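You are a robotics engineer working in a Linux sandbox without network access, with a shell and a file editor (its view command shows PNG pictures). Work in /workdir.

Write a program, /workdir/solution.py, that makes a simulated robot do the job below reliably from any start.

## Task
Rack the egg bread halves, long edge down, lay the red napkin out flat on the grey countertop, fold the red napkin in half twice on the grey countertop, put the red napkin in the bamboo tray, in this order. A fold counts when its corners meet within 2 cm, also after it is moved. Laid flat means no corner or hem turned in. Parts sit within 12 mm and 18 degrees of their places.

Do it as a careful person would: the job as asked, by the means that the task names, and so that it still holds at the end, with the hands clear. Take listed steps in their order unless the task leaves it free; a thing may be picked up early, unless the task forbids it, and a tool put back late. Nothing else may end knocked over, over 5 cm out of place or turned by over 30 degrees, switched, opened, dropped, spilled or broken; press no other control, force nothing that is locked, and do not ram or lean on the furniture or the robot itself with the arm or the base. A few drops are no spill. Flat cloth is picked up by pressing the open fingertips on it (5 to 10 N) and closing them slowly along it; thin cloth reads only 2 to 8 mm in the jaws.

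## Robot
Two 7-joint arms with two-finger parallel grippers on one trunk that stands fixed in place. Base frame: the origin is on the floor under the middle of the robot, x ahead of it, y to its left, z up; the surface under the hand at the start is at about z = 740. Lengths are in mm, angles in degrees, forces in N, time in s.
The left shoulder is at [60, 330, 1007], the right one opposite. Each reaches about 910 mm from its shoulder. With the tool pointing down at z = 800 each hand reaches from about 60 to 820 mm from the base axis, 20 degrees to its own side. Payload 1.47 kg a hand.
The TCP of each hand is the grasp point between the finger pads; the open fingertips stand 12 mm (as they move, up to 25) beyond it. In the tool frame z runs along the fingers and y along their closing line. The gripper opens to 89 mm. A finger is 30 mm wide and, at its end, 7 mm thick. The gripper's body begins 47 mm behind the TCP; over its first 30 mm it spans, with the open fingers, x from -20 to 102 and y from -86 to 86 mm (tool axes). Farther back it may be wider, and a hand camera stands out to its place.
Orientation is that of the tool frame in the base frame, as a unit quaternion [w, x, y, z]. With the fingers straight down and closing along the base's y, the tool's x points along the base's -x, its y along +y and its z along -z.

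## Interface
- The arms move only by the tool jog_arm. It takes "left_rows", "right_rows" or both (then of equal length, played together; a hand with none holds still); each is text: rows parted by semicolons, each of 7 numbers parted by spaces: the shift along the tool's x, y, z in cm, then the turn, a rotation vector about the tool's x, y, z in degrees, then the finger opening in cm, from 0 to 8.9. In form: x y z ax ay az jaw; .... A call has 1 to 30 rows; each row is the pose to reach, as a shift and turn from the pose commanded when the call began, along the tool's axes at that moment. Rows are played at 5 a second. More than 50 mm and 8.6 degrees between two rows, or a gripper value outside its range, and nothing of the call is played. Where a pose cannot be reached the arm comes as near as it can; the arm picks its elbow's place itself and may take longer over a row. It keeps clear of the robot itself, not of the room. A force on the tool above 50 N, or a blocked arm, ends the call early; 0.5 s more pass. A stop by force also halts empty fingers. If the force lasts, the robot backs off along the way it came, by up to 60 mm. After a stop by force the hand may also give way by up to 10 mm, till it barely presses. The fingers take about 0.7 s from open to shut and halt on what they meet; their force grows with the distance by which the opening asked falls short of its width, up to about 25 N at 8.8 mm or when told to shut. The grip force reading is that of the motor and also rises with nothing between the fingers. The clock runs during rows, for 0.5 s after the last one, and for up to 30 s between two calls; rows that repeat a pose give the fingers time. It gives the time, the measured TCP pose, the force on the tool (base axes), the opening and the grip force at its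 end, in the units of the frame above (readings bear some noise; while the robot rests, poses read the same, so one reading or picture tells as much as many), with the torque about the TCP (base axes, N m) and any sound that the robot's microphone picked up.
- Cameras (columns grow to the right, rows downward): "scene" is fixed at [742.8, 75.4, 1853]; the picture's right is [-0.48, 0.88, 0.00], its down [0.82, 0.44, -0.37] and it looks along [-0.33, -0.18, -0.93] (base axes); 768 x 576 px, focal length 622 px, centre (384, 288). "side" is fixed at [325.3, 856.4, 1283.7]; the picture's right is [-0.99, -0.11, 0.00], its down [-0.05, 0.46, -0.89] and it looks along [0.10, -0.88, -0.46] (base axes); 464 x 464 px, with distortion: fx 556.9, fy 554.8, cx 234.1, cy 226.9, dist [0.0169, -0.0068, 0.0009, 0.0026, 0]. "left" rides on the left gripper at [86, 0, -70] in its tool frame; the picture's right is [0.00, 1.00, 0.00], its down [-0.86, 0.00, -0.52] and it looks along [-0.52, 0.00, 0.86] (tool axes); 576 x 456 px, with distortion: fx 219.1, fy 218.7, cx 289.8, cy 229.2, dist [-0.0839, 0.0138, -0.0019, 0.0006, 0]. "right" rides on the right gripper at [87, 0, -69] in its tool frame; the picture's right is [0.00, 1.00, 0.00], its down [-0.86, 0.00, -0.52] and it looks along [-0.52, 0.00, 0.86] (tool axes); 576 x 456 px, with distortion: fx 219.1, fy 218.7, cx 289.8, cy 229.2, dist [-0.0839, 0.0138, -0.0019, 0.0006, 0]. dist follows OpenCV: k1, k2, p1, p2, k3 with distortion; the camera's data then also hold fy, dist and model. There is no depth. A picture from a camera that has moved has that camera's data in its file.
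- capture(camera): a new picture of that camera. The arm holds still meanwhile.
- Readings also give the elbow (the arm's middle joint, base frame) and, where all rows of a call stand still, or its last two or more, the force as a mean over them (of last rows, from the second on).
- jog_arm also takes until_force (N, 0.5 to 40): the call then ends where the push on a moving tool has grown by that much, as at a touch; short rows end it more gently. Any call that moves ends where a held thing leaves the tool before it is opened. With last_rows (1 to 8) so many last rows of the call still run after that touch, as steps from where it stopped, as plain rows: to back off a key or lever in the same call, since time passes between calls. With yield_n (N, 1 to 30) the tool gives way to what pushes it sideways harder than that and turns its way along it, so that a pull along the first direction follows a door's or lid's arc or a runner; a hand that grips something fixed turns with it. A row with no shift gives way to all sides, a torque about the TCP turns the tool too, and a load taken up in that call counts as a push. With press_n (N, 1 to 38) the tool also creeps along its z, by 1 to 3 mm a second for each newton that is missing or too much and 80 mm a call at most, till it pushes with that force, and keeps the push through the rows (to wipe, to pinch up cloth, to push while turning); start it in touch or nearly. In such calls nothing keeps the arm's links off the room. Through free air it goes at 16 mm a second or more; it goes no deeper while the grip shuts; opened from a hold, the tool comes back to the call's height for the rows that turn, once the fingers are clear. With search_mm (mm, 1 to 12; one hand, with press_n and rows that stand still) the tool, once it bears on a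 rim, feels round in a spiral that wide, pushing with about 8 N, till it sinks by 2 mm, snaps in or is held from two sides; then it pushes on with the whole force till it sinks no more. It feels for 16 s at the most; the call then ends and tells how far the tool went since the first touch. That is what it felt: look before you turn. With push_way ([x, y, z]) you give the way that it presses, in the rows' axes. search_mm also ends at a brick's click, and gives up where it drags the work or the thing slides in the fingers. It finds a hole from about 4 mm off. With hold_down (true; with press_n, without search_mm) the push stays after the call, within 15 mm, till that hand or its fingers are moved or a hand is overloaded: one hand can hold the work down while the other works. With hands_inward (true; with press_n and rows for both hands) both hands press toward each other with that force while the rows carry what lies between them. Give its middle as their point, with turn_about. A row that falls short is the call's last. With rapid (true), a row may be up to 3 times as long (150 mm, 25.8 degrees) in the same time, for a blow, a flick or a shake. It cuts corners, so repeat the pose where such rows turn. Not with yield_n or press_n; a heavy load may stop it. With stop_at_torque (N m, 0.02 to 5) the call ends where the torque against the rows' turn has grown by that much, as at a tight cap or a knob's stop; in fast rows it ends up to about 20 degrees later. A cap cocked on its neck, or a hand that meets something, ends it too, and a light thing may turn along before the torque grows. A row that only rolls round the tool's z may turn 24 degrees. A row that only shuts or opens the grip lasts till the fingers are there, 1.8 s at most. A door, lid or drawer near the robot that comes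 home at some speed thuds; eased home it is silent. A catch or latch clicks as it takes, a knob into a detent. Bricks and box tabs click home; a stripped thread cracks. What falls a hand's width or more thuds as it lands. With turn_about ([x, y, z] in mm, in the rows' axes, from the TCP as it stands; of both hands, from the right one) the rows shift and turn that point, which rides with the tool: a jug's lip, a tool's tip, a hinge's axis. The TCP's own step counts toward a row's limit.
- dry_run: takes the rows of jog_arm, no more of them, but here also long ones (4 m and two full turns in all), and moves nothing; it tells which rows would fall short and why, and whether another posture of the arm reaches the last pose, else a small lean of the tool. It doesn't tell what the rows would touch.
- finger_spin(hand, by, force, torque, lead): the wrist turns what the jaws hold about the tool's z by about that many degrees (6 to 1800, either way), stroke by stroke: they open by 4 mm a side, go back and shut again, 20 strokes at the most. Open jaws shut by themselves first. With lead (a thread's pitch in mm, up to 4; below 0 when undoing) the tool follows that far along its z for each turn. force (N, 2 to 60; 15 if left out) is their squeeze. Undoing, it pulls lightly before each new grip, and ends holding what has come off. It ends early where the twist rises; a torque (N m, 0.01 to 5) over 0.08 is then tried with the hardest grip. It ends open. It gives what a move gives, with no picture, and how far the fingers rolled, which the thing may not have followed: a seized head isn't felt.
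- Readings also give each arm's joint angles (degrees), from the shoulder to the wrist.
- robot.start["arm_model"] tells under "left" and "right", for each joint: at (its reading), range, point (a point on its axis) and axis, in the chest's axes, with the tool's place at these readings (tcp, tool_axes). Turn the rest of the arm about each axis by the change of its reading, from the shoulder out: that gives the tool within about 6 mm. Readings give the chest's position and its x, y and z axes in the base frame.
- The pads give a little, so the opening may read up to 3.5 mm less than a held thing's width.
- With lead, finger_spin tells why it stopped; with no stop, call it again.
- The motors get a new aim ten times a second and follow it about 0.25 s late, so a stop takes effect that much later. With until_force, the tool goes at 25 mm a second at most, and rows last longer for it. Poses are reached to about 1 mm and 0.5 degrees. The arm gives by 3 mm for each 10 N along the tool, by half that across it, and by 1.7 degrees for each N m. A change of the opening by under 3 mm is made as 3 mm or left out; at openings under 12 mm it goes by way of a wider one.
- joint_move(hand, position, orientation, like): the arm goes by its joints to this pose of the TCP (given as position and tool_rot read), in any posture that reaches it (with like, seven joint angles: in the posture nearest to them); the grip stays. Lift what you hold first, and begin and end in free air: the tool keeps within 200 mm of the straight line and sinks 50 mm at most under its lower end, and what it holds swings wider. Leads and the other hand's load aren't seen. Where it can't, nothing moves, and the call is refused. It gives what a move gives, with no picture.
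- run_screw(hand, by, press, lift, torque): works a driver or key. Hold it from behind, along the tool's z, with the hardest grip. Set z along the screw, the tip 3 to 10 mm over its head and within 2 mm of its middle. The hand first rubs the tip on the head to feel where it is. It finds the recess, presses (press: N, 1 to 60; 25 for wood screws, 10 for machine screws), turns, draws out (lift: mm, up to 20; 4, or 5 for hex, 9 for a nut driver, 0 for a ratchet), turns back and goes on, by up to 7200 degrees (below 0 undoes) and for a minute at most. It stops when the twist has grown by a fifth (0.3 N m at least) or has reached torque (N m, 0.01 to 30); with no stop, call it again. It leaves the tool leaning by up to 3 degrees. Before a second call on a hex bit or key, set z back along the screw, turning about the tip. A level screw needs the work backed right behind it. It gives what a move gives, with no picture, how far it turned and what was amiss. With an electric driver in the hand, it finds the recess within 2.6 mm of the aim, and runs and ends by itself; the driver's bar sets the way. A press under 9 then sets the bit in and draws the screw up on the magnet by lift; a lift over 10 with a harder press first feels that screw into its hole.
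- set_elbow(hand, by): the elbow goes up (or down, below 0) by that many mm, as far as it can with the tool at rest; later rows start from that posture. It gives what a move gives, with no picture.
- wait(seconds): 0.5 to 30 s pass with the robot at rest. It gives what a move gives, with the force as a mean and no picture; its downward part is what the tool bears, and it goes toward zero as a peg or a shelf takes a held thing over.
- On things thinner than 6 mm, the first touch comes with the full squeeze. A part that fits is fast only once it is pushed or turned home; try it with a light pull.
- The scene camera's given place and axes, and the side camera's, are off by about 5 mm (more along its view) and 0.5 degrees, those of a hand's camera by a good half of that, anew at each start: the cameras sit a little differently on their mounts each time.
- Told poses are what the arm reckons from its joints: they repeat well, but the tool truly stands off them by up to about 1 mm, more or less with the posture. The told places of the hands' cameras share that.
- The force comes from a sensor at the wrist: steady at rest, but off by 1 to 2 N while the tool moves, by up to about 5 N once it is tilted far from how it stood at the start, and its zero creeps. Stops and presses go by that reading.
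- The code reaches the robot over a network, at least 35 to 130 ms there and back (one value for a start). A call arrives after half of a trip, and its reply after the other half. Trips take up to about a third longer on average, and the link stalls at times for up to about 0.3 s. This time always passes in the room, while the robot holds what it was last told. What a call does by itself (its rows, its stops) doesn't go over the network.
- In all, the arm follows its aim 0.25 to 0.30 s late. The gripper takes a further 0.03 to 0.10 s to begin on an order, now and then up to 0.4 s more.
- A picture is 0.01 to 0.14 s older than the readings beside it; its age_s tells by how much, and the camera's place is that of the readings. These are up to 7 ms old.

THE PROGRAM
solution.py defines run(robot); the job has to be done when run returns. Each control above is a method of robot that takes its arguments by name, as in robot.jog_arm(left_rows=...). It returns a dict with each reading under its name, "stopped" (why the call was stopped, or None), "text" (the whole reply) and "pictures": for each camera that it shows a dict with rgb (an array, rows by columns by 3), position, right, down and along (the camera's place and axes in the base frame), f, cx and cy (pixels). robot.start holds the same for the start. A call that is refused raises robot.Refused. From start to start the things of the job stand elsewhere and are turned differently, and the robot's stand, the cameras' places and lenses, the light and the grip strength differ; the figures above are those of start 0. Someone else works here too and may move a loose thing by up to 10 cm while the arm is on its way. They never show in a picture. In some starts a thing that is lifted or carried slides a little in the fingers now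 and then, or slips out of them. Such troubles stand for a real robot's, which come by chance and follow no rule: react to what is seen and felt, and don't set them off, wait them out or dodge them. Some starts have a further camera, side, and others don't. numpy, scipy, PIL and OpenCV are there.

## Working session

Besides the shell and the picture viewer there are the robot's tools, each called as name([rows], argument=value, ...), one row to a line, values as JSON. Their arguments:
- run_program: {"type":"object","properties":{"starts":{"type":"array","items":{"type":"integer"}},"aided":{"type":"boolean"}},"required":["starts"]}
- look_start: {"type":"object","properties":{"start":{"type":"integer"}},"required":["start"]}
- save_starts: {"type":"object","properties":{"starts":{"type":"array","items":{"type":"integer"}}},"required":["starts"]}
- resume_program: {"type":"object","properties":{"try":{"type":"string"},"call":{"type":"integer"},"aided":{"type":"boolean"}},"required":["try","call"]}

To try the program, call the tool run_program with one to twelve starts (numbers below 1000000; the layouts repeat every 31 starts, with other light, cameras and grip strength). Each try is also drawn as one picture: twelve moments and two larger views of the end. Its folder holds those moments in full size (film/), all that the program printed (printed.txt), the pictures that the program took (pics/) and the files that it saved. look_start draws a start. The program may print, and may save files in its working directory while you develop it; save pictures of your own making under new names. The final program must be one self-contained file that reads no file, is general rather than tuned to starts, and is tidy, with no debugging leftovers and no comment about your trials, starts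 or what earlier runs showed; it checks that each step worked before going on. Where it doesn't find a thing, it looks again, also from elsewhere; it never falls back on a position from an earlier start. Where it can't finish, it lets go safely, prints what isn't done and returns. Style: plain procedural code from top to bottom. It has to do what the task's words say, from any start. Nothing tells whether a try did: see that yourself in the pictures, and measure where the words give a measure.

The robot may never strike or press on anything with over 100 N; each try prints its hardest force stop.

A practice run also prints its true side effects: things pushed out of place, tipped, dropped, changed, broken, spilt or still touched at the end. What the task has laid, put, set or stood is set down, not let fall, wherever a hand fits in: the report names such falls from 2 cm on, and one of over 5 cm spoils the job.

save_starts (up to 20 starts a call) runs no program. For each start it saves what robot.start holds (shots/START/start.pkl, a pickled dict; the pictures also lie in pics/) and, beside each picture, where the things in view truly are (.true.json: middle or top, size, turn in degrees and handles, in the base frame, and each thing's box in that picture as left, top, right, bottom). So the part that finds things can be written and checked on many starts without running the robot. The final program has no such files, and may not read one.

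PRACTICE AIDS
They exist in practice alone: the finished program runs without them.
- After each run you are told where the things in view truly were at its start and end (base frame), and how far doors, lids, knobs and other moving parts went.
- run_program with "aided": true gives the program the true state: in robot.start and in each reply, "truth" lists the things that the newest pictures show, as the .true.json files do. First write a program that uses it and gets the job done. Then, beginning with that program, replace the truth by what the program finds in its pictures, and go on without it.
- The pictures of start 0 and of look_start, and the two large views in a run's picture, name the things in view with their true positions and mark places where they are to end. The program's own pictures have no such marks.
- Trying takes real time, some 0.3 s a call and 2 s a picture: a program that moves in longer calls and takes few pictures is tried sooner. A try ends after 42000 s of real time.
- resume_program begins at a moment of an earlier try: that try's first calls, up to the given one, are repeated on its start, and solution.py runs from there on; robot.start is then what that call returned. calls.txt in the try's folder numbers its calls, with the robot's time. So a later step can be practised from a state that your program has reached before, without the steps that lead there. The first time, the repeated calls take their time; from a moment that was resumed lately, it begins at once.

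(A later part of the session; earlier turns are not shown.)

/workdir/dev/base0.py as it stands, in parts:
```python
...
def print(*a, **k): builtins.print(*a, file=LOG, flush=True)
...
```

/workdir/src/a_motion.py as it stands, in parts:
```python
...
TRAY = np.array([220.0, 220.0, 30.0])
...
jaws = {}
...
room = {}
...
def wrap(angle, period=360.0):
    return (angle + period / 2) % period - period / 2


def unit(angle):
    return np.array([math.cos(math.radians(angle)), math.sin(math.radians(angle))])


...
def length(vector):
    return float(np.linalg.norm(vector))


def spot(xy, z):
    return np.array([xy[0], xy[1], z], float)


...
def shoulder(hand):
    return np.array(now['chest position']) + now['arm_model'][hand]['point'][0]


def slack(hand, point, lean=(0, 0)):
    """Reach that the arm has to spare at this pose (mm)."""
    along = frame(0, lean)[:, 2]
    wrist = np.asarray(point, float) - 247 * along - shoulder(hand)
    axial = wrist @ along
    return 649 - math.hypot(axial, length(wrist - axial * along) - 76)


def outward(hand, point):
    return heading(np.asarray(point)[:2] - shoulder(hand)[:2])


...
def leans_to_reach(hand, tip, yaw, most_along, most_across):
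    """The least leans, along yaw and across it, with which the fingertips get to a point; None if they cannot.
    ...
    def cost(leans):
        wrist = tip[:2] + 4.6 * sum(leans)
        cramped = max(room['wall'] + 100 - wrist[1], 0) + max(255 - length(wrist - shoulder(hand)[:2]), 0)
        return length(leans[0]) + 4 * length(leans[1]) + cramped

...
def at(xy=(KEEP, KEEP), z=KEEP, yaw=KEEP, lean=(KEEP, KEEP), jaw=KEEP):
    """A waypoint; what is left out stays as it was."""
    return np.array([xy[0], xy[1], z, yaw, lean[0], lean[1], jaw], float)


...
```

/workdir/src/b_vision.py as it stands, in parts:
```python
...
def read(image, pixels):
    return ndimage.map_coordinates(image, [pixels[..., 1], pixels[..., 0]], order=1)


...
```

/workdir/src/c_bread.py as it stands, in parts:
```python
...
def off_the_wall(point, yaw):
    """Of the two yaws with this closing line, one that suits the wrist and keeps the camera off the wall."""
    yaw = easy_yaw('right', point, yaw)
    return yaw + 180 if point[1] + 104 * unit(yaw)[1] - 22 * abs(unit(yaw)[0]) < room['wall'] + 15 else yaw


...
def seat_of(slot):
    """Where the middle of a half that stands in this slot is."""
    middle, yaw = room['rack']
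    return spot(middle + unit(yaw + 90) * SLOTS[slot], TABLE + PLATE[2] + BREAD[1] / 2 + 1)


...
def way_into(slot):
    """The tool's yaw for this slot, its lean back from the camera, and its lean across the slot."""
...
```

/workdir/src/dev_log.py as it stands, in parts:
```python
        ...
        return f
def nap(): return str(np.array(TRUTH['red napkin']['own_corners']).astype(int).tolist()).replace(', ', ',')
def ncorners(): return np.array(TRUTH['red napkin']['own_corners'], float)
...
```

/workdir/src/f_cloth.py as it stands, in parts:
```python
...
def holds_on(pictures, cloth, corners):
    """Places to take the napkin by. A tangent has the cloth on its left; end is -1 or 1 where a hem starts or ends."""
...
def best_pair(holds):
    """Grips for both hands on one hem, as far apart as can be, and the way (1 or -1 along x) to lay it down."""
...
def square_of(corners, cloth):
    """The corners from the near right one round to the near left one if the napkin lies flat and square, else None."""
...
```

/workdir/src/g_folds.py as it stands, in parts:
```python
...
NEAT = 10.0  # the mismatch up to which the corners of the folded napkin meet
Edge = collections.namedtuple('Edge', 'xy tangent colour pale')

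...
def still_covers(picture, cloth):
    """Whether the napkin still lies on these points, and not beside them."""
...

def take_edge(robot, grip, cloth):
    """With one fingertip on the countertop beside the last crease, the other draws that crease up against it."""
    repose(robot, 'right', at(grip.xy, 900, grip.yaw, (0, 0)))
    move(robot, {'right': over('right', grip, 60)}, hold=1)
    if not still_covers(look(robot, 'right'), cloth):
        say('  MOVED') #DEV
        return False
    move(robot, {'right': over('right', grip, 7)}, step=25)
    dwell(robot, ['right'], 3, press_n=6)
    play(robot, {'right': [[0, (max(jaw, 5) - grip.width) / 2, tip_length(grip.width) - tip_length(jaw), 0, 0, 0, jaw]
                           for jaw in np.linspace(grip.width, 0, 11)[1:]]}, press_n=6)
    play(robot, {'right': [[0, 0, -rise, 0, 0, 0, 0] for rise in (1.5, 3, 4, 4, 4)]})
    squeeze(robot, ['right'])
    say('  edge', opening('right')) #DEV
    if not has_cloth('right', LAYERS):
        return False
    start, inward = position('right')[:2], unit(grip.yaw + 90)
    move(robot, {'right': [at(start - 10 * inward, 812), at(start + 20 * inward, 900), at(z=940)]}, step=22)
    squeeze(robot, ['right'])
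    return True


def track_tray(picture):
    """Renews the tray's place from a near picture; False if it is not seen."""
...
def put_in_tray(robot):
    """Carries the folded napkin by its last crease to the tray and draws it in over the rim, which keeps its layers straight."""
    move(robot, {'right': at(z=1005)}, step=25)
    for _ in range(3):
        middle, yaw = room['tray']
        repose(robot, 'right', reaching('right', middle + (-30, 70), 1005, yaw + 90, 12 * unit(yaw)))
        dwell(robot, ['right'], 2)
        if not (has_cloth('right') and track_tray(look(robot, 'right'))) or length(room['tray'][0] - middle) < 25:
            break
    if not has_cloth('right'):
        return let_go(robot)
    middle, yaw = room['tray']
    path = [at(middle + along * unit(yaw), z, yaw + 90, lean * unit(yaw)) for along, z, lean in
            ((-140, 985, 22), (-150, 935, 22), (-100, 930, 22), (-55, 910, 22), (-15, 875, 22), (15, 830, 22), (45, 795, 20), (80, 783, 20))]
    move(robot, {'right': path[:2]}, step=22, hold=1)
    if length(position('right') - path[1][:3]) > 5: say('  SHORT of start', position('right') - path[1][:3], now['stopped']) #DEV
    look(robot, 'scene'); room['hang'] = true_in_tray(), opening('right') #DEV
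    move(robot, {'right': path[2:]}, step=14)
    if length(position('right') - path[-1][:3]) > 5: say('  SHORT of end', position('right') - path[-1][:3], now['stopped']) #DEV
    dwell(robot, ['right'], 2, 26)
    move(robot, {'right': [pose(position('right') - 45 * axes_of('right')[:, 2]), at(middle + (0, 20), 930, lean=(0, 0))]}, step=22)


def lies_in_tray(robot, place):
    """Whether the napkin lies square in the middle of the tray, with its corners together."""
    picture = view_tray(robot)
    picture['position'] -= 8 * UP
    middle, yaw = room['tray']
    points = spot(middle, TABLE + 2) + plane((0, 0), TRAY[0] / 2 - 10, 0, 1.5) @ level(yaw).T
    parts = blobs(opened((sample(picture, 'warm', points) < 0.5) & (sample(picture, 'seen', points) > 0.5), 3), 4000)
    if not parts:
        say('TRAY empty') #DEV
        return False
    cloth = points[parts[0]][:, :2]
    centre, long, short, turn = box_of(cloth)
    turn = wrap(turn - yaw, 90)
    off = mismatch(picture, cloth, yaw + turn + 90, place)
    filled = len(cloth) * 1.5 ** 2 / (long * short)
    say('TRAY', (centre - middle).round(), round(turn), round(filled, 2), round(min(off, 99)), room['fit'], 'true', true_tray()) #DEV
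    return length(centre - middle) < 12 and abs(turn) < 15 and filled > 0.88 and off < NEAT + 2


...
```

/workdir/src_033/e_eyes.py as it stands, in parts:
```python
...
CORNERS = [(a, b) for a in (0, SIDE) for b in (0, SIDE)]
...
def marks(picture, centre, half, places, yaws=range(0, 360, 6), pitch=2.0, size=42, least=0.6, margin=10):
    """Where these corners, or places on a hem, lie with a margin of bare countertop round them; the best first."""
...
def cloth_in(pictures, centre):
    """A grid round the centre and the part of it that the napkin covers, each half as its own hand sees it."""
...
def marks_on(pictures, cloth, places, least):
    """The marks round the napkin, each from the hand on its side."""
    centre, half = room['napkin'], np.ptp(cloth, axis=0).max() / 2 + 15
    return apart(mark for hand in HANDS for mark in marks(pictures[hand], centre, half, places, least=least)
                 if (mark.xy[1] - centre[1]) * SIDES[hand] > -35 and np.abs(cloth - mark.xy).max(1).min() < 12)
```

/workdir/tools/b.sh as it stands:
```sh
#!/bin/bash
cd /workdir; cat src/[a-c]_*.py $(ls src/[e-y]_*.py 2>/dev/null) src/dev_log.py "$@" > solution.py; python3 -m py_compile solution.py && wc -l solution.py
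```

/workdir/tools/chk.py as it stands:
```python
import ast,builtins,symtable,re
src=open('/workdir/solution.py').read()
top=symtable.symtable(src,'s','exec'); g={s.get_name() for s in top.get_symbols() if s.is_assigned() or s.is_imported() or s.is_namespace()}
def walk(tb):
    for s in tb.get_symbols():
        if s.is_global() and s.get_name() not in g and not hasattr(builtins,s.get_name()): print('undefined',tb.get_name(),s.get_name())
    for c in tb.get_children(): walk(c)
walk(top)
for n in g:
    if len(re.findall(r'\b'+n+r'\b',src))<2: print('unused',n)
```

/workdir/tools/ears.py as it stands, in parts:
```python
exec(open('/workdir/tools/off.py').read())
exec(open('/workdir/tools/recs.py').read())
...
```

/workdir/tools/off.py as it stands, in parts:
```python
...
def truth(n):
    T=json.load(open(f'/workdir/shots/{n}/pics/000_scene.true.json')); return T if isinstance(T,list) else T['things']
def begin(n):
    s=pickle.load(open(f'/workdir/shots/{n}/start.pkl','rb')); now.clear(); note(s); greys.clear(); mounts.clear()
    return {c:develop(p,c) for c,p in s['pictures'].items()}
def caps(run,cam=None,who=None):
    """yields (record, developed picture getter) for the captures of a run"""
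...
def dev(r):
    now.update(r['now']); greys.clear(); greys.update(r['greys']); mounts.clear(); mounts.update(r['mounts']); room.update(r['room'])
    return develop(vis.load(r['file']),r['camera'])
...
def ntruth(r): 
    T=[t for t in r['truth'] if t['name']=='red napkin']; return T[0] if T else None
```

```bash
cd /workdir; cat > /tmp/t.py <<'E'
exec(open('/workdir/tools/off.py').read())
import time
W=[]
log=lambda *a: W.append(round(a[1],3)); say=print; true_tray=lambda:''
for s in (60,64,65,66,67,68,69,72,78,87,89):
    run=f'033_start{s}'; R=caps(run)
    for i,r in enumerate(R):
        if r['who']=='take_edge':
            a,b=R[i-2],R[i-1]; ps={q['camera']:dev(q) for q in (a,b)}; pts,cl=cloth_in(ps,np.array(a['room']['napkin'])); cloth=pts[cl][:,:2]
            p=dev(r); W.clear()
            for d in ((0,0),(0,15),(0,-15),(20,0),(-20,0),(40,40)): still_covers(p,cloth+d)
            print(s,r['n'],W)
print('--- tray')
for s in (60,64,65,66,67,68,69,72,78,87,89):
    run=f'033_start{s}'; L=open(f'runs/{run}/log.txt').read().split('\n'); R={r['n']:r for r in caps(run)}
    for i,l in enumerate(L):
        if l.startswith('## TRAY ['):
            n=int([m for m in L[:i] if 'view_tray cap' in m][-1].split()[0])
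            h=max(int(L[k-1].split()[0]) for k,m in enumerate(L[:i]) if m.startswith('## half'))
            r=R[h-1] if R[h-1]['camera']=='left' else R[h]; p=dev(r); C=np.array((ntruth(r) or ntruth(R[h]))['own_corners'])
            place=marks(p,C[C[:,1].argmax(),:2],20,CORNERS,180+np.arange(-18,19,3),least=0.4)[0].place
            p=dev(R[n]); log=lambda *a:0; track_tray(p); view_tray=lambda robot:p; true_tray=lambda: l[l.index('true')+5:][:3]+l[l.rindex(']] ')+2:]
            print(s,end=' '); lies_in_tray(None,place)
E
python3 /tmp/t.py
```

```text
60 319 [np.float64(0.016), np.float64(0.061), np.float64(0.099), np.float64(0.102), np.float64(0.076), np.float64(0.379)]
64 372 [np.float64(0.003), np.float64(0.081), np.float64(0.056), np.float64(0.1), np.float64(0.058), np.float64(0.41)]
64 385 [np.float64(0.003), np.float64(0.083), np.float64(0.054), np.float64(0.103), np.float64(0.057), np.float64(0.409)]
64 398 [np.float64(0.003), np.float64(0.08), np.float64(0.056), np.float64(0.101), np.float64(0.061), np.float64(0.409)]
64 568 [np.float64(0.011), np.float64(0.079), np.float64(0.071), np.float64(0.119), np.float64(0.037), np.float64(0.423)]
64 587 [np.float64(0.011), np.float64(0.076), np.float64(0.081), np.float64(0.108), np.float64(0.042), np.float64(0.409)]
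64 1060 [np.float64(0.041), np.float64(0.083), np.float64(0.123), np.float64(0.138), np.float64(0.045), np.float64(0.419)]
64 1073 [np.float64(0.038), np.float64(0.089), np.float64(0.118), np.float64(0.133), np.float64(0.049), np.float64(0.424)]
64 1086 [np.float64(0.04), np.float64(0.084), np.float64(0.128), np.float64(0.136), np.float64(0.047), np.float64(0.43)]
65 243 [np.float64(0.003), np.float64(0.07), np.float64(0.07), np.float64(0.079), np.float64(0.088), np.float64(0.413)]
66 222 [np.float64(0.002), np.float64(0.048), np.float64(0.08), np.float64(0.087), np.float64(0.078), np.float64(0.406)]
66 780 [np.float64(0.007), np.float64(0.075), np.float64(0.069), np.float64(0.062), np.float64(0.089), np.float64(0.376)]
67 431 [np.float64(0.003), np.float64(0.077), np.float64(0.047), np.float64(0.086), np.float64(0.093), np.float64(0.397)]
67 450 [np.float64(0.005), np.float64(0.071), np.float64(0.059), np.float64(0.096), np.float64(0.072), np.float64(0.39)]
67 469 [np.float64(0.003), np.float64(0.066), np.float64(0.051), np.float64(0.093), np.float64(0.083), np.float64(0.384)]
67 615 [np.float64(0.001), np.float64(0.074), np.float64(0.045), np.float64(0.086), np.float64(0.064), np.float64(0.399)]
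68 198 [np.float64(0.011), np.float64(0.053), np.float64(0.084), np.float64(0.115), np.float64(0.054), np.float64(0.414)]
68 490 [np.float64(0.003), np.float64(0.073), np.float64(0.061), np.float64(0.101), np.float64(0.061), np.float64(0.426)]
69 294 [np.float64(0.0), np.float64(0.061), np.float64(0.067), np.float64(0.071), np.float64(0.101), np.float64(0.382)]
72 250 [np.float64(0.0), np.float64(0.066), np.float64(0.067), np.float64(0.085), np.float64(0.064), np.float64(0.387)]
78 388 [np.float64(0.028), np.float64(0.025), np.float64(0.128), np.float64(0.128), np.float64(0.078), np.float64(0.369)]
78 657 [np.float64(0.023), np.float64(0.084), np.float64(0.098), np.float64(0.124), np.float64(0.063), np.float64(0.403)]
87 213 [np.float64(0.0), np.float64(0.051), np.float64(0.067), np.float64(0.089), np.float64(0.067), np.float64(0.394)]
89 192 [np.float64(0.001), np.float64(0.081), np.float64(0.043), np.float64(0.074), np.float64(0.084), np.float64(0.397)]
--- tray
60 TRAY [9. 0.] 0 0.98 5 (170, 169, ([-5.0, 0.0], 0.94)) true 13  [4. 3.] 759.0
64 TRAY [  0. -18.] 13 0.9 21 (182, 176, ([1.0, -21.0], 0.94)) true 42  [ -0. -14.] 776.0
65 TRAY [3. 1.] 1 0.97 4 (173, 168, ([-3.0, -3.0], 0.95)) true 13  [-1.  4.] 759.0
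66 TRAY [ -8. -21.] 9 0.86 20 (182, 167, ([-20.0, 0.0], 0.73)) true 83  [ -8. -19.] 783.0
66 TRAY [4. 2.] 0 0.97 5 (173, 168, ([-3.0, -4.0], 0.95)) true 13  [1. 5.] 763.0
67 TRAY [ 6. -3.] 0 0.97 9 (171, 170, ([-9.0, 1.0], 0.93)) true 12  [1. 1.] 761.0
68 TRAY [-2. 49.] 0 0.79 99 (164, 101, ([5.0, -24.0], 0.86)) true 77  [ 0. 85.] 793.0
69 TRAY [ 5. -1.] -2 0.97 11 (173, 172, ([-11.0, 1.0], 0.95)) true 13  [1. 3.] 760.0
72 TRAY [ 6. -1.] 0 0.96 12 (174, 172, ([-12.0, -0.0], 0.95)) true 18  [2. 2.] 762.0
78 TRAY [2. 0.] 1 0.96 14 (172, 172, ([-13.0, -4.0], 0.92)) true 17  [-1.  2.] 764.0
87 TRAY [ 7. -3.] -1 0.97 9 (170, 170, ([-9.0, 1.0], 0.95)) true 12  [2. 1.] 759.0
89 TRAY [ 9. -0.] 2 0.96 5 (173, 172, ([-5.0, -2.0], 0.94)) true 13  [4. 3.] 759.0
```

```bash
cd /workdir; cat > /tmp/t2.py <<'E'
exec(open('/workdir/tools/off.py').read())
import time
real=keep_apart; n=lost=chg=0; T=0
for s in (60,64,65,66,68,69,72,78,87,89):
    run=f'033_start{s}'; R=caps(run); L=open(f'runs/{run}/log.txt').read().split('\n')
    ns=[int(L[i-1].split()[0]) for i,l in enumerate(L) if l.startswith('view [') and 'cap' in L[i-1]][:9]; D={r['n']:r for r in R}
    for k in ns:
        a,b=D[k-1],D[k]; ps={q['camera']:dev(q) for q in (a,b)}; pts,cl=cloth_in(ps,np.array(a['room']['napkin'])); cloth=pts[cl][:,:2]
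        jaws.update(left=88,right=88); room['napkin']=(cloth.min(0)+cloth.max(0))/2
        corners=marks_on(ps,cloth,CORNERS,0.74)
        if square_of(corners,cloth): continue
        holds=holds_on(ps,cloth,corners)
        keep_apart=lambda g:True; p0=best_pair(holds)
        keep_apart=real; t=time.time(); p1=best_pair(holds); T+=time.time()-t; n+=1
        f=lambda p: p and ({h[0]:(g.xy.round().tolist(),round(wrap(g.yaw))) for h,g in p[0].items()},p[1:])
        if f(p0)!=f(p1): chg+=1; lost+=p1 is None; print(s,k,f(p0),'->',f(p1))
print(n,chg,lost,T/n)
# leans for breads and slots
for s in range(31):
    begin(s); Tr=truth(s); tr=[t for t in Tr if t['name']=='bamboo tray'][0]; room['wall']=tr['centre'][1]-118
    rk=[t for t in Tr if t['name']=='toast rack']; out=[]
    for t in Tr:
        if 'bread' in t['name']:
            m=np.array(t['centre'][:2]); y=off_the_wall(m,t['yaw']); l=leans_to_reach('right',spot(m,748),y,48,6); w=room['wall']; 
            if l and length(sum(l))>0 and slack('right',spot(m,772))>10: out.append(('b',m.tolist(),round(y),round(l[0]@unit(y)),round(length(l[1]))))
    if rk:
        room['rack']=np.array(rk[0]['centre'][:2]),rk[0]['yaw']
        for k in range(4):
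            try: y,t,a=way_into(k)
            except Trouble: out.append('X'); continue
            wr=seat_of(k)[1]+4.6*(-t*unit(y)+a)[1]-room['wall']
            if t or length(a): out.append((k,round(t),round(length(a)),round(wr)))
    if out: print(s,out)
E
python3 /tmp/t2.py
```

```text
66 356 ({'l': ([564.0, 139.0], -90), 'r': ([364.0, 205.0], -180)}, (1, 1)) -> ({'l': ([364.0, 205.0], 0), 'r': ([564.0, 139.0], 90)}, (-1, 1))
68 219 ({'l': ([402.0, -45.0], 0), 'r': ([522.0, -99.0], 78)}, (-1, 1)) -> ({'l': ([423.0, 58.0], 105), 'r': ([544.0, -85.0], -12)}, (1, 1))
78 403 ({'l': ([400.0, 18.0], -180), 'r': ([539.0, 52.0], 84)}, (1, 1)) -> ({'l': ([421.0, 54.0], 90), 'r': ([533.0, -88.0], -30)}, (1, 1))
50 3 0 0.06443795204162597
1 [(1, -2, 0, 105), (2, -4, 0, 106), (3, -4, 0, 98)]
3 [(0, -8, 0, 100), (1, -4, 0, 101)]
4 [(2, 0, 1, 97), (3, 0, 7, 98)]
5 [('b', [291.0, -273.0], -6, 4, 0), (0, -12, 0, 98), (1, 2, 0, 101)]
7 [(0, 10, 0, 144), (1, 16, 0, 107), (2, 18, 5, 98), (3, 18, 11, 99)]
9 [(0, -6, 16, 95), (1, -6, 11, 98), (2, 6, 6, 100), (3, 6, 0, 99)]
10 [(0, 16, 0, 206), (1, 18, 0, 232), (2, 20, 0, 258), (3, 24, 0, 290)]
11 [(0, 12, 0, 196), (1, 4, 0, 151)]
12 [(3, 2, 0, 179)]
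13 [('b', [282.0, -254.0], 89, 10, 0)]
14 [(3, 4, 0, 195)]
16 [('b', [257.0, -259.0], 23, 10, 0)]
18 [(0, 0, 9, 204), (1, 0, 4, 204)]
19 [('b', [251.0, -266.0], 107, 34, 0)]
20 [(1, 0, 1, 172), (2, 0, 6, 171), (3, 0, 12, 171)]
24 [(0, -2, 0, 101), (1, -2, 0, 100), (2, -2, 0, 99), (3, -4, 1, 107)]
25 [(0, 2, 0, 144), (1, 6, 0, 166), (2, 10, 0, 187), (3, 16, 0, 218)]
27 [(0, 18, 0, 168), (1, 24, 0, 206), (2, 28, 0, 238), (3, 34, 0, 276)]
29 [(0, 0, 2, 147)]
30 [(0, -20, 8, 97), (1, -20, 3, 100), (2, -12, 0, 101)]
```

```bash
cd /workdir; python3 - <<'E'
def sub(path, a, b):
    s=open(path).read(); assert s.count(a)==1, (path,a[:60]); open(path,'w').write(s.replace(a,b))
A,G='src/a_motion.py','src/g_folds.py'
sub(A,"""        cramped = max(room['wall'] + 100 - wrist[1], 0) + max(255 - length(wrist - shoulder(hand)[:2]), 0)
""","""        cramped = 2 * max(room['wall'] + 62 - wrist[1], 0) + max(245 - (wrist - shoulder(hand)[:2]) @ unit(outward(hand, tip)), 0)
""")
sub(G,"""    turn = wrap(turn - yaw, 90)
""","""    centre, turn = centre + BULGE * (unit(yaw + 90) - unit(yaw)), wrap(turn - yaw, 90)
""")
sub(G,"length(centre - middle) < 12 and abs(turn) < 15 and filled > 0.88 and off < NEAT + 2","length(centre - middle) < 11 and abs(turn) < 15 and filled > 0.9 and off < 1.55 * NEAT")
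sub(G,"Edge = collections","BULGE = 3.0  # how far the round creases draw the middle of its outline to their side\nEdge = collections")
sub(G,"path = [at(middle + along * unit(yaw), z","path = [at(middle + along * unit(yaw) - 2 * unit(yaw + 90), z")
E
sed -i '/^real=keep_apart/,/^print(n,chg/d' /tmp/t2.py; python3 /tmp/t2.py; tools/b.sh; python3 tools/chk.py
```

```text
5 [('b', [291.0, -273.0], -6, 2, 0)]
7 [(0, 10, 0, 144), (1, 16, 0, 107), (2, 24, 0, 63), (3, 24, 6, 64)]
9 [(0, -6, 9, 63), (1, -6, 3, 62), (2, 6, 0, 73), (3, 6, 0, 99)]
10 [(0, 16, 0, 206), (1, 18, 0, 232), (2, 20, 0, 258), (3, 24, 0, 290)]
11 [(0, 12, 0, 196), (1, 4, 0, 151)]
12 [(3, 2, 0, 179)]
13 [('b', [282.0, -254.0], 89, 6, 0)]
14 [(3, 4, 0, 195)]
16 [('b', [257.0, -259.0], 23, 8, 0)]
18 [(0, 0, 9, 204), (1, 0, 4, 204)]
19 [('b', [251.0, -266.0], 107, 0, 6)]
20 [(1, 0, 1, 172), (2, 0, 6, 171), (3, 0, 12, 171)]
24 [(3, 0, 1, 89)]
25 [(0, 2, 0, 144), (1, 6, 0, 166), (2, 10, 0, 187), (3, 16, 0, 218)]
27 [(0, 18, 0, 168), (1, 24, 0, 206), (2, 28, 0, 238), (3, 34, 0, 276)]
29 [(0, 0, 2, 147)]
30 [(0, -14, 2, 62), (1, -2, 0, 62)]
1715 solution.py
unused START
unused restore
```

```bash
cd /workdir; ls; wc -l src/*.py; python3 tools/chk.py
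```

```text
__pycache__
dev
pics
runs
shots
solution.py
src
src_033
start0
tools
view
  247 src/a_motion.py
  312 src/b_vision.py
  321 src/c_bread.py
   84 src/dev_log.py
   97 src/e_eyes.py
  283 src/f_cloth.py
  314 src/g_folds.py
   57 src/h_job.py
 1715 total
unused restore
unused START
```

```bash
cd /workdir; cat src/a_motion.py src/b_vision.py
```

```text
import collections
import itertools
import math

import cv2
import numpy as np
from scipy import ndimage
from scipy.spatial.transform import Rotation

HANDS = ('left', 'right')
SIDES = {'left': 1, 'right': -1}
TABLE = 740.0
KEEP = float('nan')
UP = np.array([0.0, 0.0, 1.0])

BREAD = np.array([93.0, 49.0, 17.0])
PLATE = np.array([112.0, 128.0, 6.0])
SLOTS = (39.0, 13.0, -13.0, -39.0)
TRAY = np.array([220.0, 220.0, 30.0])
SIDE = 330.0
ROUNDS = 5

now = {}
jaws = {}
greys = {}
mounts = {}
room = {}


class Trouble(Exception):
    """A step could not be done."""


# ---------------------------------------------------------------- geometry

def wrap(angle, period=360.0):
    return (angle + period / 2) % period - period / 2


def unit(angle):
    return np.array([math.cos(math.radians(angle)), math.sin(math.radians(angle))])


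def heading(vector):
    return math.degrees(math.atan2(vector[1], vector[0]))


def length(vector):
    return float(np.linalg.norm(vector))


def spot(xy, z):
    return np.array([xy[0], xy[1], z], float)


def level(yaw):
    """Axes with x along yaw and z up."""
    return Rotation.from_rotvec(UP * yaw, degrees=True).as_matrix()


def frame(yaw, lean=(0, 0)):
    """Tool axes: fingers down, camera toward yaw, then the wrist leant along lean (degrees)."""
    c, s = unit(yaw)
    upright = np.array([[c, s, 0], [s, -c, 0], [0, 0, -1]])
    return Rotation.from_rotvec([-lean[1], lean[0], 0], degrees=True).as_matrix() @ upright


def yaw_and_lean(axes):
    back = -axes[:, 2]
    tilt = math.degrees(math.atan2(length(back[:2]), back[2]))
    lean = back[:2] * tilt / max(length(back[:2]), 1e-9)
    upright = Rotation.from_rotvec([lean[1], -lean[0], 0], degrees=True).as_matrix() @ axes
    return heading(upright[:, 0]), lean


def tip_length(opening):
    """How far the fingertips stand beyond the TCP."""
    return math.sqrt(55 ** 2 - (opening / 2 - 8.5) ** 2) - 29.7


def shoulder(hand):
    return np.array(now['chest position']) + now['arm_model'][hand]['point'][0]


def slack(hand, point, lean=(0, 0)):
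    """Reach that the arm has to spare at this pose (mm)."""
    along = frame(0, lean)[:, 2]
    wrist = np.asarray(point, float) - 247 * along - shoulder(hand)
    axial = wrist @ along
    return 649 - math.hypot(axial, length(wrist - axial * along) - 76)


def outward(hand, point):
    return heading(np.asarray(point)[:2] - shoulder(hand)[:2])


def easy_yaw(hand, point, yaw):
    """Of the two yaws with the same closing line, the one farther from the wrist's stop."""
    base = outward(hand, point)
    return base + wrap(yaw - base, 180)


def reach_lean(hand, point, spare=25):
    """The least lean toward the shoulder that brings the point within reach."""
    toward = -unit(outward(hand, point))
    for tilt in range(0, 60, 2):
        if slack(hand, point, toward * tilt) >= spare:
            break
    return toward * tilt


def leans_to_reach(hand, tip, yaw, most_along, most_across):
    """The least leans, along yaw and across it, with which the fingertips get to a point; None if they cannot.

    As far as it can, the wrist also keeps away from the wall and from the shoulder.
    """
    def cost(leans):
        wrist = tip[:2] + 4.6 * sum(leans)
        cramped = 2 * max(room['wall'] + 62 - wrist[1], 0) + max(245 - (wrist - shoulder(hand)[:2]) @ unit(outward(hand, tip)), 0)
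        return length(leans[0]) + 4 * length(leans[1]) + cramped

    along = np.outer(range(-most_along, most_along + 1, 2), unit(yaw))
    across = np.outer(range(-most_across, most_across + 1), unit(yaw + 90))
    for leans in sorted(itertools.product(along, across), key=cost):
        if slack(hand, tip - 24 * frame(yaw, sum(leans))[:, 2], sum(leans)) >= 10:
            return leans
    return None


# ---------------------------------------------------------------- motion

def note(reply):
    now.update({key: value for key, value in reply.items() if key != 'pictures' and value is not None})
    now['stopped'] = reply.get('stopped')
    return reply


def position(hand):
    return np.array(now[hand + '_position'], float)


def axes_of(hand):
    w, x, y, z = now[hand + '_tool_rot']
    return Rotation.from_quat([x, y, z, w]).as_matrix()


def opening(hand):
    return now[hand + '_opening']


def force(hand):
    return np.array(now[hand + '_force'], float)


def at(xy=(KEEP, KEEP), z=KEEP, yaw=KEEP, lean=(KEEP, KEEP), jaw=KEEP):
    """A waypoint; what is left out stays as it was."""
    return np.array([xy[0], xy[1], z, yaw, lean[0], lean[1], jaw], float)


def pose(point, axes=None, jaw=KEEP):
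    """A waypoint from a point and tool axes."""
    return at(point, point[2], *(() if axes is None else yaw_and_lean(axes)), jaw=jaw)


def reaching(hand, xy, z, yaw=KEEP, lean=(0, 0), jaw=KEEP):
    """A waypoint, leant further toward the shoulder if it would be out of reach."""
    toward = -unit(outward(hand, xy))
    more = next((tilt for tilt in range(0, 56, 2) if slack(hand, spot(xy, z), lean + toward * tilt) >= 14), 56)
    return at(xy, z, yaw, lean + toward * more, jaw)


def here(hand):
    return pose(position(hand), axes_of(hand), jaws[hand])


def play(robot, rows, **options):
    """Plays rows (mm and degrees, in tool axes) for one hand or both."""
    text = {hand + '_rows': '; '.join(' '.join(f'{v:.3f}' for v in np.multiply(row, [.1, .1, .1, 1, 1, 1, .1]))
                                     for row in rows[hand]) for hand in rows}
    note(robot.jog_arm(**text, **options))
    for hand in rows:
        jaws[hand] = rows[hand][-1][6]
    return not now['stopped']


def waypoints(hand, targets):
    """Fills in a hand's waypoints, with yaws that keep the wrist off its stop."""
    path = [here(hand)]
    base = outward(hand, path[0][:2])
    roll = now[hand + '_joint angles'][6] * SIDES[hand]
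    path[0][3] = base + roll + wrap(path[0][3] - base - roll)
    for target in targets:
        point = np.where(np.isnan(target), path[-1], target)
        if not np.isnan(target[3]):
            base = outward(hand, point[:2])
            near = path[-1][3] + wrap(point[3] - path[-1][3])
            point[3] = near if abs(near - base) < 185 else base + wrap(point[3] - base)
        path.append(point)
    return path


def move(robot, targets, step=45, turn=8, hold=0, **options):
    """Moves the hands together through their waypoints; False where the robot stopped on the way."""
    paths = {hand: waypoints(hand, np.atleast_2d(points)) for hand, points in targets.items()}
    poses = {hand: [] for hand in paths}
    for leg in range(len(next(iter(paths.values()))) - 1):
        spans = {hand: path[leg + 1] - path[leg] for hand, path in paths.items()}
        count = max(max(math.ceil(length(span[:3]) / step), math.ceil((abs(span[3]) + length(span[4:6])) / turn), 1)
                    for span in spans.values())
        for hand, path in paths.items():
            poses[hand] += [path[leg] + spans[hand] * k / count for k in range(1, count + 1)]
    for hand in poses:
        poses[hand] += [poses[hand][-1]] * hold
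    for first in range(0, len(next(iter(poses.values()))), 30):
        rows = {}
        for hand in poses:
            start, axes = position(hand), axes_of(hand)
            rows[hand] = [[*(axes.T @ (pose[:3] - start)),
                           *Rotation.from_matrix(axes.T @ frame(pose[3], pose[4:6])).as_rotvec(degrees=True), pose[6]]
                          for pose in poses[hand][first:first + 30]]
        try:
            if not play(robot, rows, **options):
                return False
        except robot.Refused:
            return False
    return all(length(position(hand) - paths[hand][-1][:3]) < 12 for hand in paths)


def dwell(robot, hands, rows=2, jaw=None, **options):
    """Rows in place, at a new opening if one is given."""
    return play(robot, {hand: [[0, 0, 0, 0, 0, 0, jaws[hand] if jaw is None else jaw]] * rows for hand in hands}, **options)


def repose(robot, hand, target):
    """Brings the arm to a waypoint by its joints, with the elbow up and off the wall; the grip stays."""
    target = np.where(np.isnan(target), here(hand), target)
    x, y, z, w = Rotation.from_matrix(frame(target[3], target[4:6])).as_quat()
    side = SIDES[hand]
    swing = outward(hand, target)
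    stretch = length(target[:2] + 4 * target[4:6] - shoulder(hand)[:2])
    upper = min(swing, max(-room['wall'] - 480, 0) / 3) if hand == 'right' and stretch < 440 else swing
    like = [-side * upper, (stretch - 440) / 7, side * (upper - swing), min(200 - stretch / 6, 160), 0, 60, side * wrap(target[3] - swing)]
    try:
        note(robot.joint_move(hand=hand, position=target[:3].tolist(), orientation=[w, x, y, z], like=[float(v) for v in like]))
    except robot.Refused:
        return move(robot, {hand: target})
    return length(position(hand) - target[:3]) < 12


# ---------------------------------------------------------------- pictures

def project(picture, points):
    """Pixels of points given in the base frame; far outside the picture for those it cannot show."""
    rays = np.asarray(points, float) - picture['position']
    depth = rays @ picture['along']
    x, y = (rays @ picture[way] / np.maximum(depth, 1e-3) for way in ('right', 'down'))
    r2 = x * x + y * y
    hidden = (depth < 1) | (r2 > 4)
    if picture.get('dist') is not None:
        k1, k2, p1, p2, k3 = picture['dist']
        gain = 1 + r2 * (k1 + r2 * (k2 + r2 * k3))
        x, y = x * gain + 2 * p1 * x * y + p2 * (r2 + 2 * x * x), y * gain + p1 * (r2 + 2 * y * y) + 2 * p2 * x * y
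    pixels = np.stack([picture['cx'] + picture['f'] * x, picture['cy'] + picture.get('fy', picture['f']) * y], -1)
    pixels[hidden] = -1e4
    return pixels.astype(np.float32)


def read(image, pixels):
    return ndimage.map_coordinates(image, [pixels[..., 1], pixels[..., 0]], order=1)


def sample(picture, layer, points):
    """A layer of the picture at a 2D array of points."""
    return cv2.remap(picture[layer], project(picture, points), None, cv2.INTER_LINEAR)


def plane(centre, half, z, pitch=1.0):
    """A level grid of points, with x along its columns and y along its rows."""
    steps = np.arange(-half, half, pitch)
    x, y = np.meshgrid(centre[0] + steps, centre[1] + steps)
    return np.stack([x, y, np.full_like(x, z)], -1)


def disc(radius):
    return cv2.getStructuringElement(cv2.MORPH_ELLIPSE, (2 * radius + 1, 2 * radius + 1))


def opened(mask, radius):
    return cv2.morphologyEx(mask.astype(np.uint8), cv2.MORPH_OPEN, disc(radius)) > 0


def closed(mask, radius):
    return cv2.morphologyEx(mask.astype(np.uint8), cv2.MORPH_CLOSE, disc(radius)) > 0


def grown(mask, radius):
    return cv2.dilate(mask.astype(np.uint8), disc(radius)) > 0


def blobs(mask, least=1):
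    """The connected parts of a mask, the largest first."""
    count, labels, stats, _ = cv2.connectedComponentsWithStats(mask.astype(np.uint8))
    return [labels == k for k in sorted(range(1, count), key=lambda k: -stats[k, 4]) if stats[k, 4] >= least]


def ramp(values, low, high):
    return np.clip((values - low) / (high - low), 0, 1).astype(np.float32)


def mount_error(picture, hand):
    """How far a hand's camera sits from its told place (tool axes), from the outline of the open fingers."""
    half, tip = opening(hand) / 2 + 1.0, tip_length(opening(hand))
    edges = [((12, half, tip), (-12, half, tip), (0, 0, 1)),
             ((-15, half, tip - 3), (-15, half, tip - 24), (-1, 0, 0)),
             ((15, half + 7, tip - 2), (15, half + 7, tip - 13), (0, 1, 0)),
             ((15, half + 2.5, tip), (15, half + 5.5, tip), (0, 0, 1))]
    sides = ([1, 1, 1], [1, -1, 1])
    rim = np.concatenate([np.linspace(a, b, 8) * side for a, b, _ in edges for side in sides])
    out = np.repeat([np.multiply(way, side) for *_, way in edges for side in sides], 8, 0)
    light = cv2.GaussianBlur(np.sqrt(picture['rgb'].max(-1).astype(np.float32)), (0, 0), 1.0)
    best = np.zeros(3)
    for span, gap in ((9, 2), (2, 1), (0.5, 1)):
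        shifts = best + span * np.mgrid[-1:1:13j, -1:1:13j, -1:1:13j].reshape(3, -1).T
        outer, inner = (read(light, project(picture, position(hand) + (rim + out * way - shifts[:, None]) @ axes_of(hand).T))
                        for way in (gap, -gap))
        contrast = (outer - inner).mean(1)
        best = shifts[contrast.argmax()]
    return best if contrast.max() > 1.8 else np.zeros(3)


def past_fingers(picture, hand):
    """The part of a hand camera's picture that its own gripper leaves free."""
    half, tip = opening(hand) / 2, tip_length(opening(hand))
    seen = np.ones(picture['rgb'].shape[:2], np.float32)
    seen[int(picture['cy'] + 0.55 * picture['f']):] = 0
    for side in (1, -1):
        for ys, zs in (((-2, 11), (1.5, -44)), ((-2, 27), (-30, -58))):
            corners = np.array([(x, side * (half + y), tip + z) for x in (-17, 17) for y in ys for z in zs])
            hull = cv2.convexHull(project(picture, position(hand) + corners @ axes_of(hand).T))
            cv2.fillConvexPoly(seen, hull.round().astype(np.int32), 0)
    return seen


def develop(picture, camera):
    """Adds layers (0 to 1) that tell the things apart by their colour against the grey countertop."""
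    picture = {**picture, **{key: np.array(picture[key], float) for key in ('position', 'right', 'down', 'along')}}
    rgb = cv2.GaussianBlur(np.asarray(picture['rgb'], np.float32), (0, 0), 0.7) + 4
    picture.update(hue=np.log(rgb[..., :2] / rgb[..., 1:]), light=np.log(rgb.max(-1)), seen=np.ones_like(rgb[..., 0]))
    if camera in HANDS:
        if camera not in mounts:
            mounts[camera] = mount_error(picture, camera)
        picture['position'] += axes_of(camera) @ mounts[camera]
        picture['seen'] = past_fingers(picture, camera)
    if camera not in greys:
        points = plane((620, 0), 450, TABLE, 6)[:, 38:-38]
        hues = sample(picture, 'hue', points)[sample(picture, 'seen', points) > 0.99]
        greys[camera] = np.array([0, 0.05], np.float32)
        for spread in (0.3, 0.12, 0.06):
            near = hues[np.abs(hues - greys[camera]).max(-1) < spread]
            greys[camera] = np.median(near, 0) if len(near) else greys[camera]
    red, yellow = np.moveaxis(picture['hue'] - greys[camera], -1, 0)
    warm = ramp(yellow, 0.13, 0.3) * ramp(1.3 * yellow + 0.1 - red, 0, 0.1)
    tan = ramp(red + yellow, 0.14, 0.34) * ramp(2 * yellow + 0.1 - red, 0, 0.1)
    rails = ramp(cv2.morphologyEx(picture['light'], cv2.MORPH_TOPHAT, disc(7)), 0.1, 0.3) * grown(tan > 0.7, 12)
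    picture.update(redness=red, yellowness=yellow, warm=warm, rack=cv2.morphologyEx(np.maximum(tan, rails), cv2.MORPH_CLOSE, disc(2)),
                   crumb=ramp(yellow, 0.2, 0.4) * ramp(yellow - 2.2 * red, 0.1, 0.3),
                   bread=warm * np.maximum(ramp(yellow, 0.5, 0.8), ramp(yellow - 2.2 * red, 0.1, 0.3)),
                   red=ramp(red, 0.35, 0.65) * ramp(red - 1.3 * yellow, 0, 0.2),
                   tone=np.log1p(10 * ramp(red + yellow / 2, 0, 1.2)) / math.log(11) * ramp(2 * red + 0.2 - yellow, 0, 0.1))
    picture['cloth'] = ramp(picture['tone'], 0.2, 0.4)
    picture['no bread'] = picture['seen'] * ~closed(opened(picture['bread'] > 0.7, 3), 8)
    return picture


def look(robot, camera):
    return develop(robot.capture(camera=camera)['pictures'][camera], camera)


def box_of(points):
    """The least box round points: its middle, its long and short side and the heading of the long one."""
    middle, sides, angle = cv2.minAreaRect(np.ascontiguousarray(points[:, :2], np.float32))
    return np.array(middle), max(sides), min(sides), angle + (90 if sides[1] > sides[0] else 0)


def slab(size, radius):
    """Points round a slab with rounded corners, about its middle."""
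    ring = [np.sign(unit(angle)) * (size[:2] / 2 - radius) + unit(angle) * radius for angle in np.arange(7.5, 360, 15)]
    return np.array([spot(point, z * size[2]) for point in ring for z in (-0.4, 0.4)])


def outline_match(picture, layer, points, gap):
    """Contrast of a layer across the outline of a convex body, and the share of that outline in view."""
    view = picture['no bread' if layer == 'rack' else 'seen']
    hull = cv2.convexHull(project(picture, points), clockwise=False)[:, 0]
    ring = np.vstack([hull, hull[:1]])
    run = np.r_[0, np.cumsum(np.linalg.norm(np.diff(ring, axis=0), axis=1))]
    if not 20 < run[-1] < 4000:
        return 0.0, 0.0
    ahead, behind = (np.stack([np.interp(np.linspace(0, run[-1], 120) + step, run, ring[:, k], period=run[-1])
                               for k in (0, 1)], 1) for step in (0.5, -0.5))
    rim, out = (ahead + behind) / 2, (ahead - behind)[:, ::-1] * [gap, -gap]
    seen = read(view, rim + out) * read(view, rim - out)
    return ((read(picture[layer], rim - out) - read(picture[layer], rim + out)) * seen).mean(), seen.mean()


def fit_outline(picture, layer, body, guess, steps):
    """The values for which the outline of body(values) suits a layer best, and how well (0 to 1)."""
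    best = np.array(guess, float)
    for gap, scale in ((8, 1), (4, 0.5), (2.5, 0.25), (2, 0.125)):
        moves = scale * np.vstack([np.zeros(len(best)), np.diag(steps), -np.diag(steps)])
        for _ in range(12):
            choice = np.argmax([outline_match(picture, layer, body(best + step), gap)[0] for step in moves])
            best += moves[choice]
            if choice == 0:
                break
    contrast, seen = outline_match(picture, layer, body(best), 2.5)
    return best, contrast / max(seen, 0.35)


def fit_lying(picture, layer, size, radius, middle, yaw):
    """Middle, heading and quality of fit of a slab that lies on the countertop near the given place."""
    shape = slab(size, radius)
    (x, y, yaw), quality = fit_outline(picture, layer, lambda v: spot(v, TABLE + size[2] / 2) + shape @ level(v[2]).T,
                                       [*middle, yaw], [3, 3, 3])
    return np.array([x, y]), yaw, quality


def find_lying(picture, layer, size, radius, centre, half, apart_from=()):
    """Searches a square of the countertop for a squarish slab; returns what fit_lying does."""
    points = plane(centre, half, TABLE + size[2] * 0.7, 4)
    image = (sample(picture, layer, points) - 0.5) * sample(picture, 'seen', points)
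    for middle, yaw, *sides in apart_from:
        image[(np.abs((points - spot(middle, 0)) @ level(yaw))[..., :2] < np.array(sides) / 2 + 6).all(-1)] = -0.5
    patch = plane((0, 0), 4 * int(length(size[:2]) / 8 + 5), 0, 4)
    tries = []
    for yaw in range(0, 90, 6):
        depth = (size[:2].mean() / 2 - np.abs(patch @ level(yaw))[..., :2]).min(-1)
        inner, outer = (depth > 0) & (depth < 30), (depth < 0) & (depth > -16)
        kernel = (inner / inner.sum() - outer / outer.sum()).astype(np.float32)
        score = cv2.filter2D(image, -1, kernel, borderType=cv2.BORDER_CONSTANT)
        tries.append((score.max(), yaw, *points.reshape(-1, 3)[score.argmax(), :2]))
    _, yaw, *middle = max(tries)
    if size[0] != size[1]:
        patch = spot(middle, TABLE + 15) + plane((0, 0), 40, 0, 2) @ level(yaw).T
        light, seen = sample(picture, 'light', patch), sample(picture, 'seen', patch) > 0.99
        across, along = ((np.abs(slope) * seen).sum() for slope in np.gradient(light))
        yaw += 90 * (along > across)
    return fit_lying(picture, layer, size, radius, middle, yaw)


def flat_breads(picture, centre, half):
    """Middle and heading of each bread half that lies face up."""
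    points = plane(centre, half, TABLE + BREAD[2], 2)
    crumb = sample(picture, 'crumb', points) * sample(picture, 'seen', points) > 0.5
    found = []
    for part in blobs(opened(ndimage.binary_fill_holes(crumb), 5), 500):
        middle, long, short, yaw = box_of(points[part])
        if long < 1.5 * BREAD[0] and 0.65 * BREAD[1] < short < 1.5 * BREAD[1]:
            for layer in ('warm', 'bread'):
                *place, quality = fit_lying(picture, layer, BREAD, 9, middle, yaw)
                if quality > 0.5:
                    found.append(place)
                    break
    return found


def stray_breads(picture, centre, half):
    """Middle and heading of each patch that has the colour of bread, however it lies."""
    points = plane(centre, half, TABLE + 25, 2)
    bread = sample(picture, 'bread', points) * sample(picture, 'seen', points) > 0.5
    boxes = [box_of(points[part]) for part in blobs(opened(closed(bread, 2), 3), 250)]
    return [(middle, yaw) for middle, long, _, yaw in boxes if long < 2 * BREAD[0]]


def slot_offset(picture, seat):
    """How far the half that stands at this seat is off along its slot, by where its top ends; 0 if unclear."""
    along = spot(unit(room['rack'][1]), 0)
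    away = -np.sign((picture['position'] - seat) @ along)
    reach = np.arange(0.0, 80)
    line = seat + BREAD[1] / 2 * UP + away * reach[:, None] * along
    points = line + np.array([-3, 0, 3])[:, None, None] * np.cross(UP, along)
    crust = ndimage.grey_closing(sample(picture, 'warm', points).max(0), 13) > 0.5
    beyond = reach[np.argmin(crust)] - 42
    return away * beyond if abs(beyond) < 26 and sample(picture, 'seen', points)[1, np.argmin(crust)] > 0.5 else 0


# ---------------------------------------------------------------- looking round

def stand_aside(robot, hand):
    """Takes an empty hand up and out to its own side."""
    y = 480 if hand == 'left' else room['lane']
    move(robot, {hand: at(z=max(position(hand)[2], 900))})
    repose(robot, hand, at((360, y), 980, 0, (0, 0)))


def lookouts(robot):
    """Pictures of the countertop from one place after another."""
    yield look(robot, 'scene')
    stand_aside(robot, 'left')
    move(robot, {'right': at(z=max(position('right')[2], 900), jaw=88)})
    for x, y in ((400, 0), (540, 110), (400, 280), (560, 380)):
        repose(robot, 'right', at((x, room['lane'] + y), 1060, 180, (0, 0)))
        yield look(robot, 'right')
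    stand_aside(robot, 'right')
    yield look(robot, 'scene')


def search(robot, finder, pictures=()):
    """The first thing that finder returns for the given pictures, or else for new ones; None if there is none."""
    for picture in itertools.chain(pictures, lookouts(robot)):
        found = finder(picture)
        if found:
            return found
    return None


def tray_in(picture):
    middle, yaw, quality = find_lying(picture, 'warm', TRAY, 20, (560, room['lane']), 480)
    return (middle, wrap(yaw, 90)) if quality > 0.65 else None


def rack_in(picture, near=None):
    others = [(*room['tray'], *TRAY[:2])] + [(*bread, *BREAD[:2]) for bread in room['breads']]
    if near:
        fits = [find_lying(picture, 'rack', PLATE, 10, near[0], 200, others), fit_lying(picture, 'rack', PLATE, 10, *near)]
    else:
        fits = [find_lying(picture, 'rack', PLATE, 10, (620, room['lane']), 480, others)]
    middle, yaw, quality = max(fits, key=lambda fit: fit[2])
    return (middle, yaw) if quality > (0.62 if near else 0.5) else None


def loose(breads):
    return [bread for bread in breads if 'rack' not in room or length(bread[0] - room['rack'][0]) > 70]


def breads_in(picture):
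    return loose(flat_breads(picture, (600, room['lane'] + 150), 540))


def strays_in(picture):
    found = loose(stray_breads(picture, (600, room['lane'] + 150), 540))
    return [(middle, yaw) for middle, yaw in found
            if middle[0] > room['front'] and middle[1] > room['wall'] and np.abs(middle - room['tray'][0]).max() > 130]


def survey(robot):
    """Finds the tray, the bread and the rack, and from them how far the hands may go."""
    room.update(lane=position('right')[1], wall=position('right')[1] - 110, breads=[])
    pictures = [develop(robot.start['pictures'][camera], camera) for camera in ('right', 'scene', 'left')]
    room['tray'] = search(robot, tray_in, pictures)
    if not room['tray']:
        raise Trouble('the tray was not found')
    rim = spot(room['tray'][0], 0) + slab(TRAY, 20) @ level(room['tray'][1]).T
    room.update(front=rim[:, 0].min(), wall=rim[:, 1].min() - 5, lane=room['tray'][0][1] + 110)
    for picture in pictures:
        room['breads'] += [new for new in breads_in(picture) if all(length(new[0] - old[0]) > 40 for old in room['breads'])]
    room['rack'] = search(robot, rack_in, pictures)
    if not room['rack']:
        raise Trouble('the rack was not found')
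```

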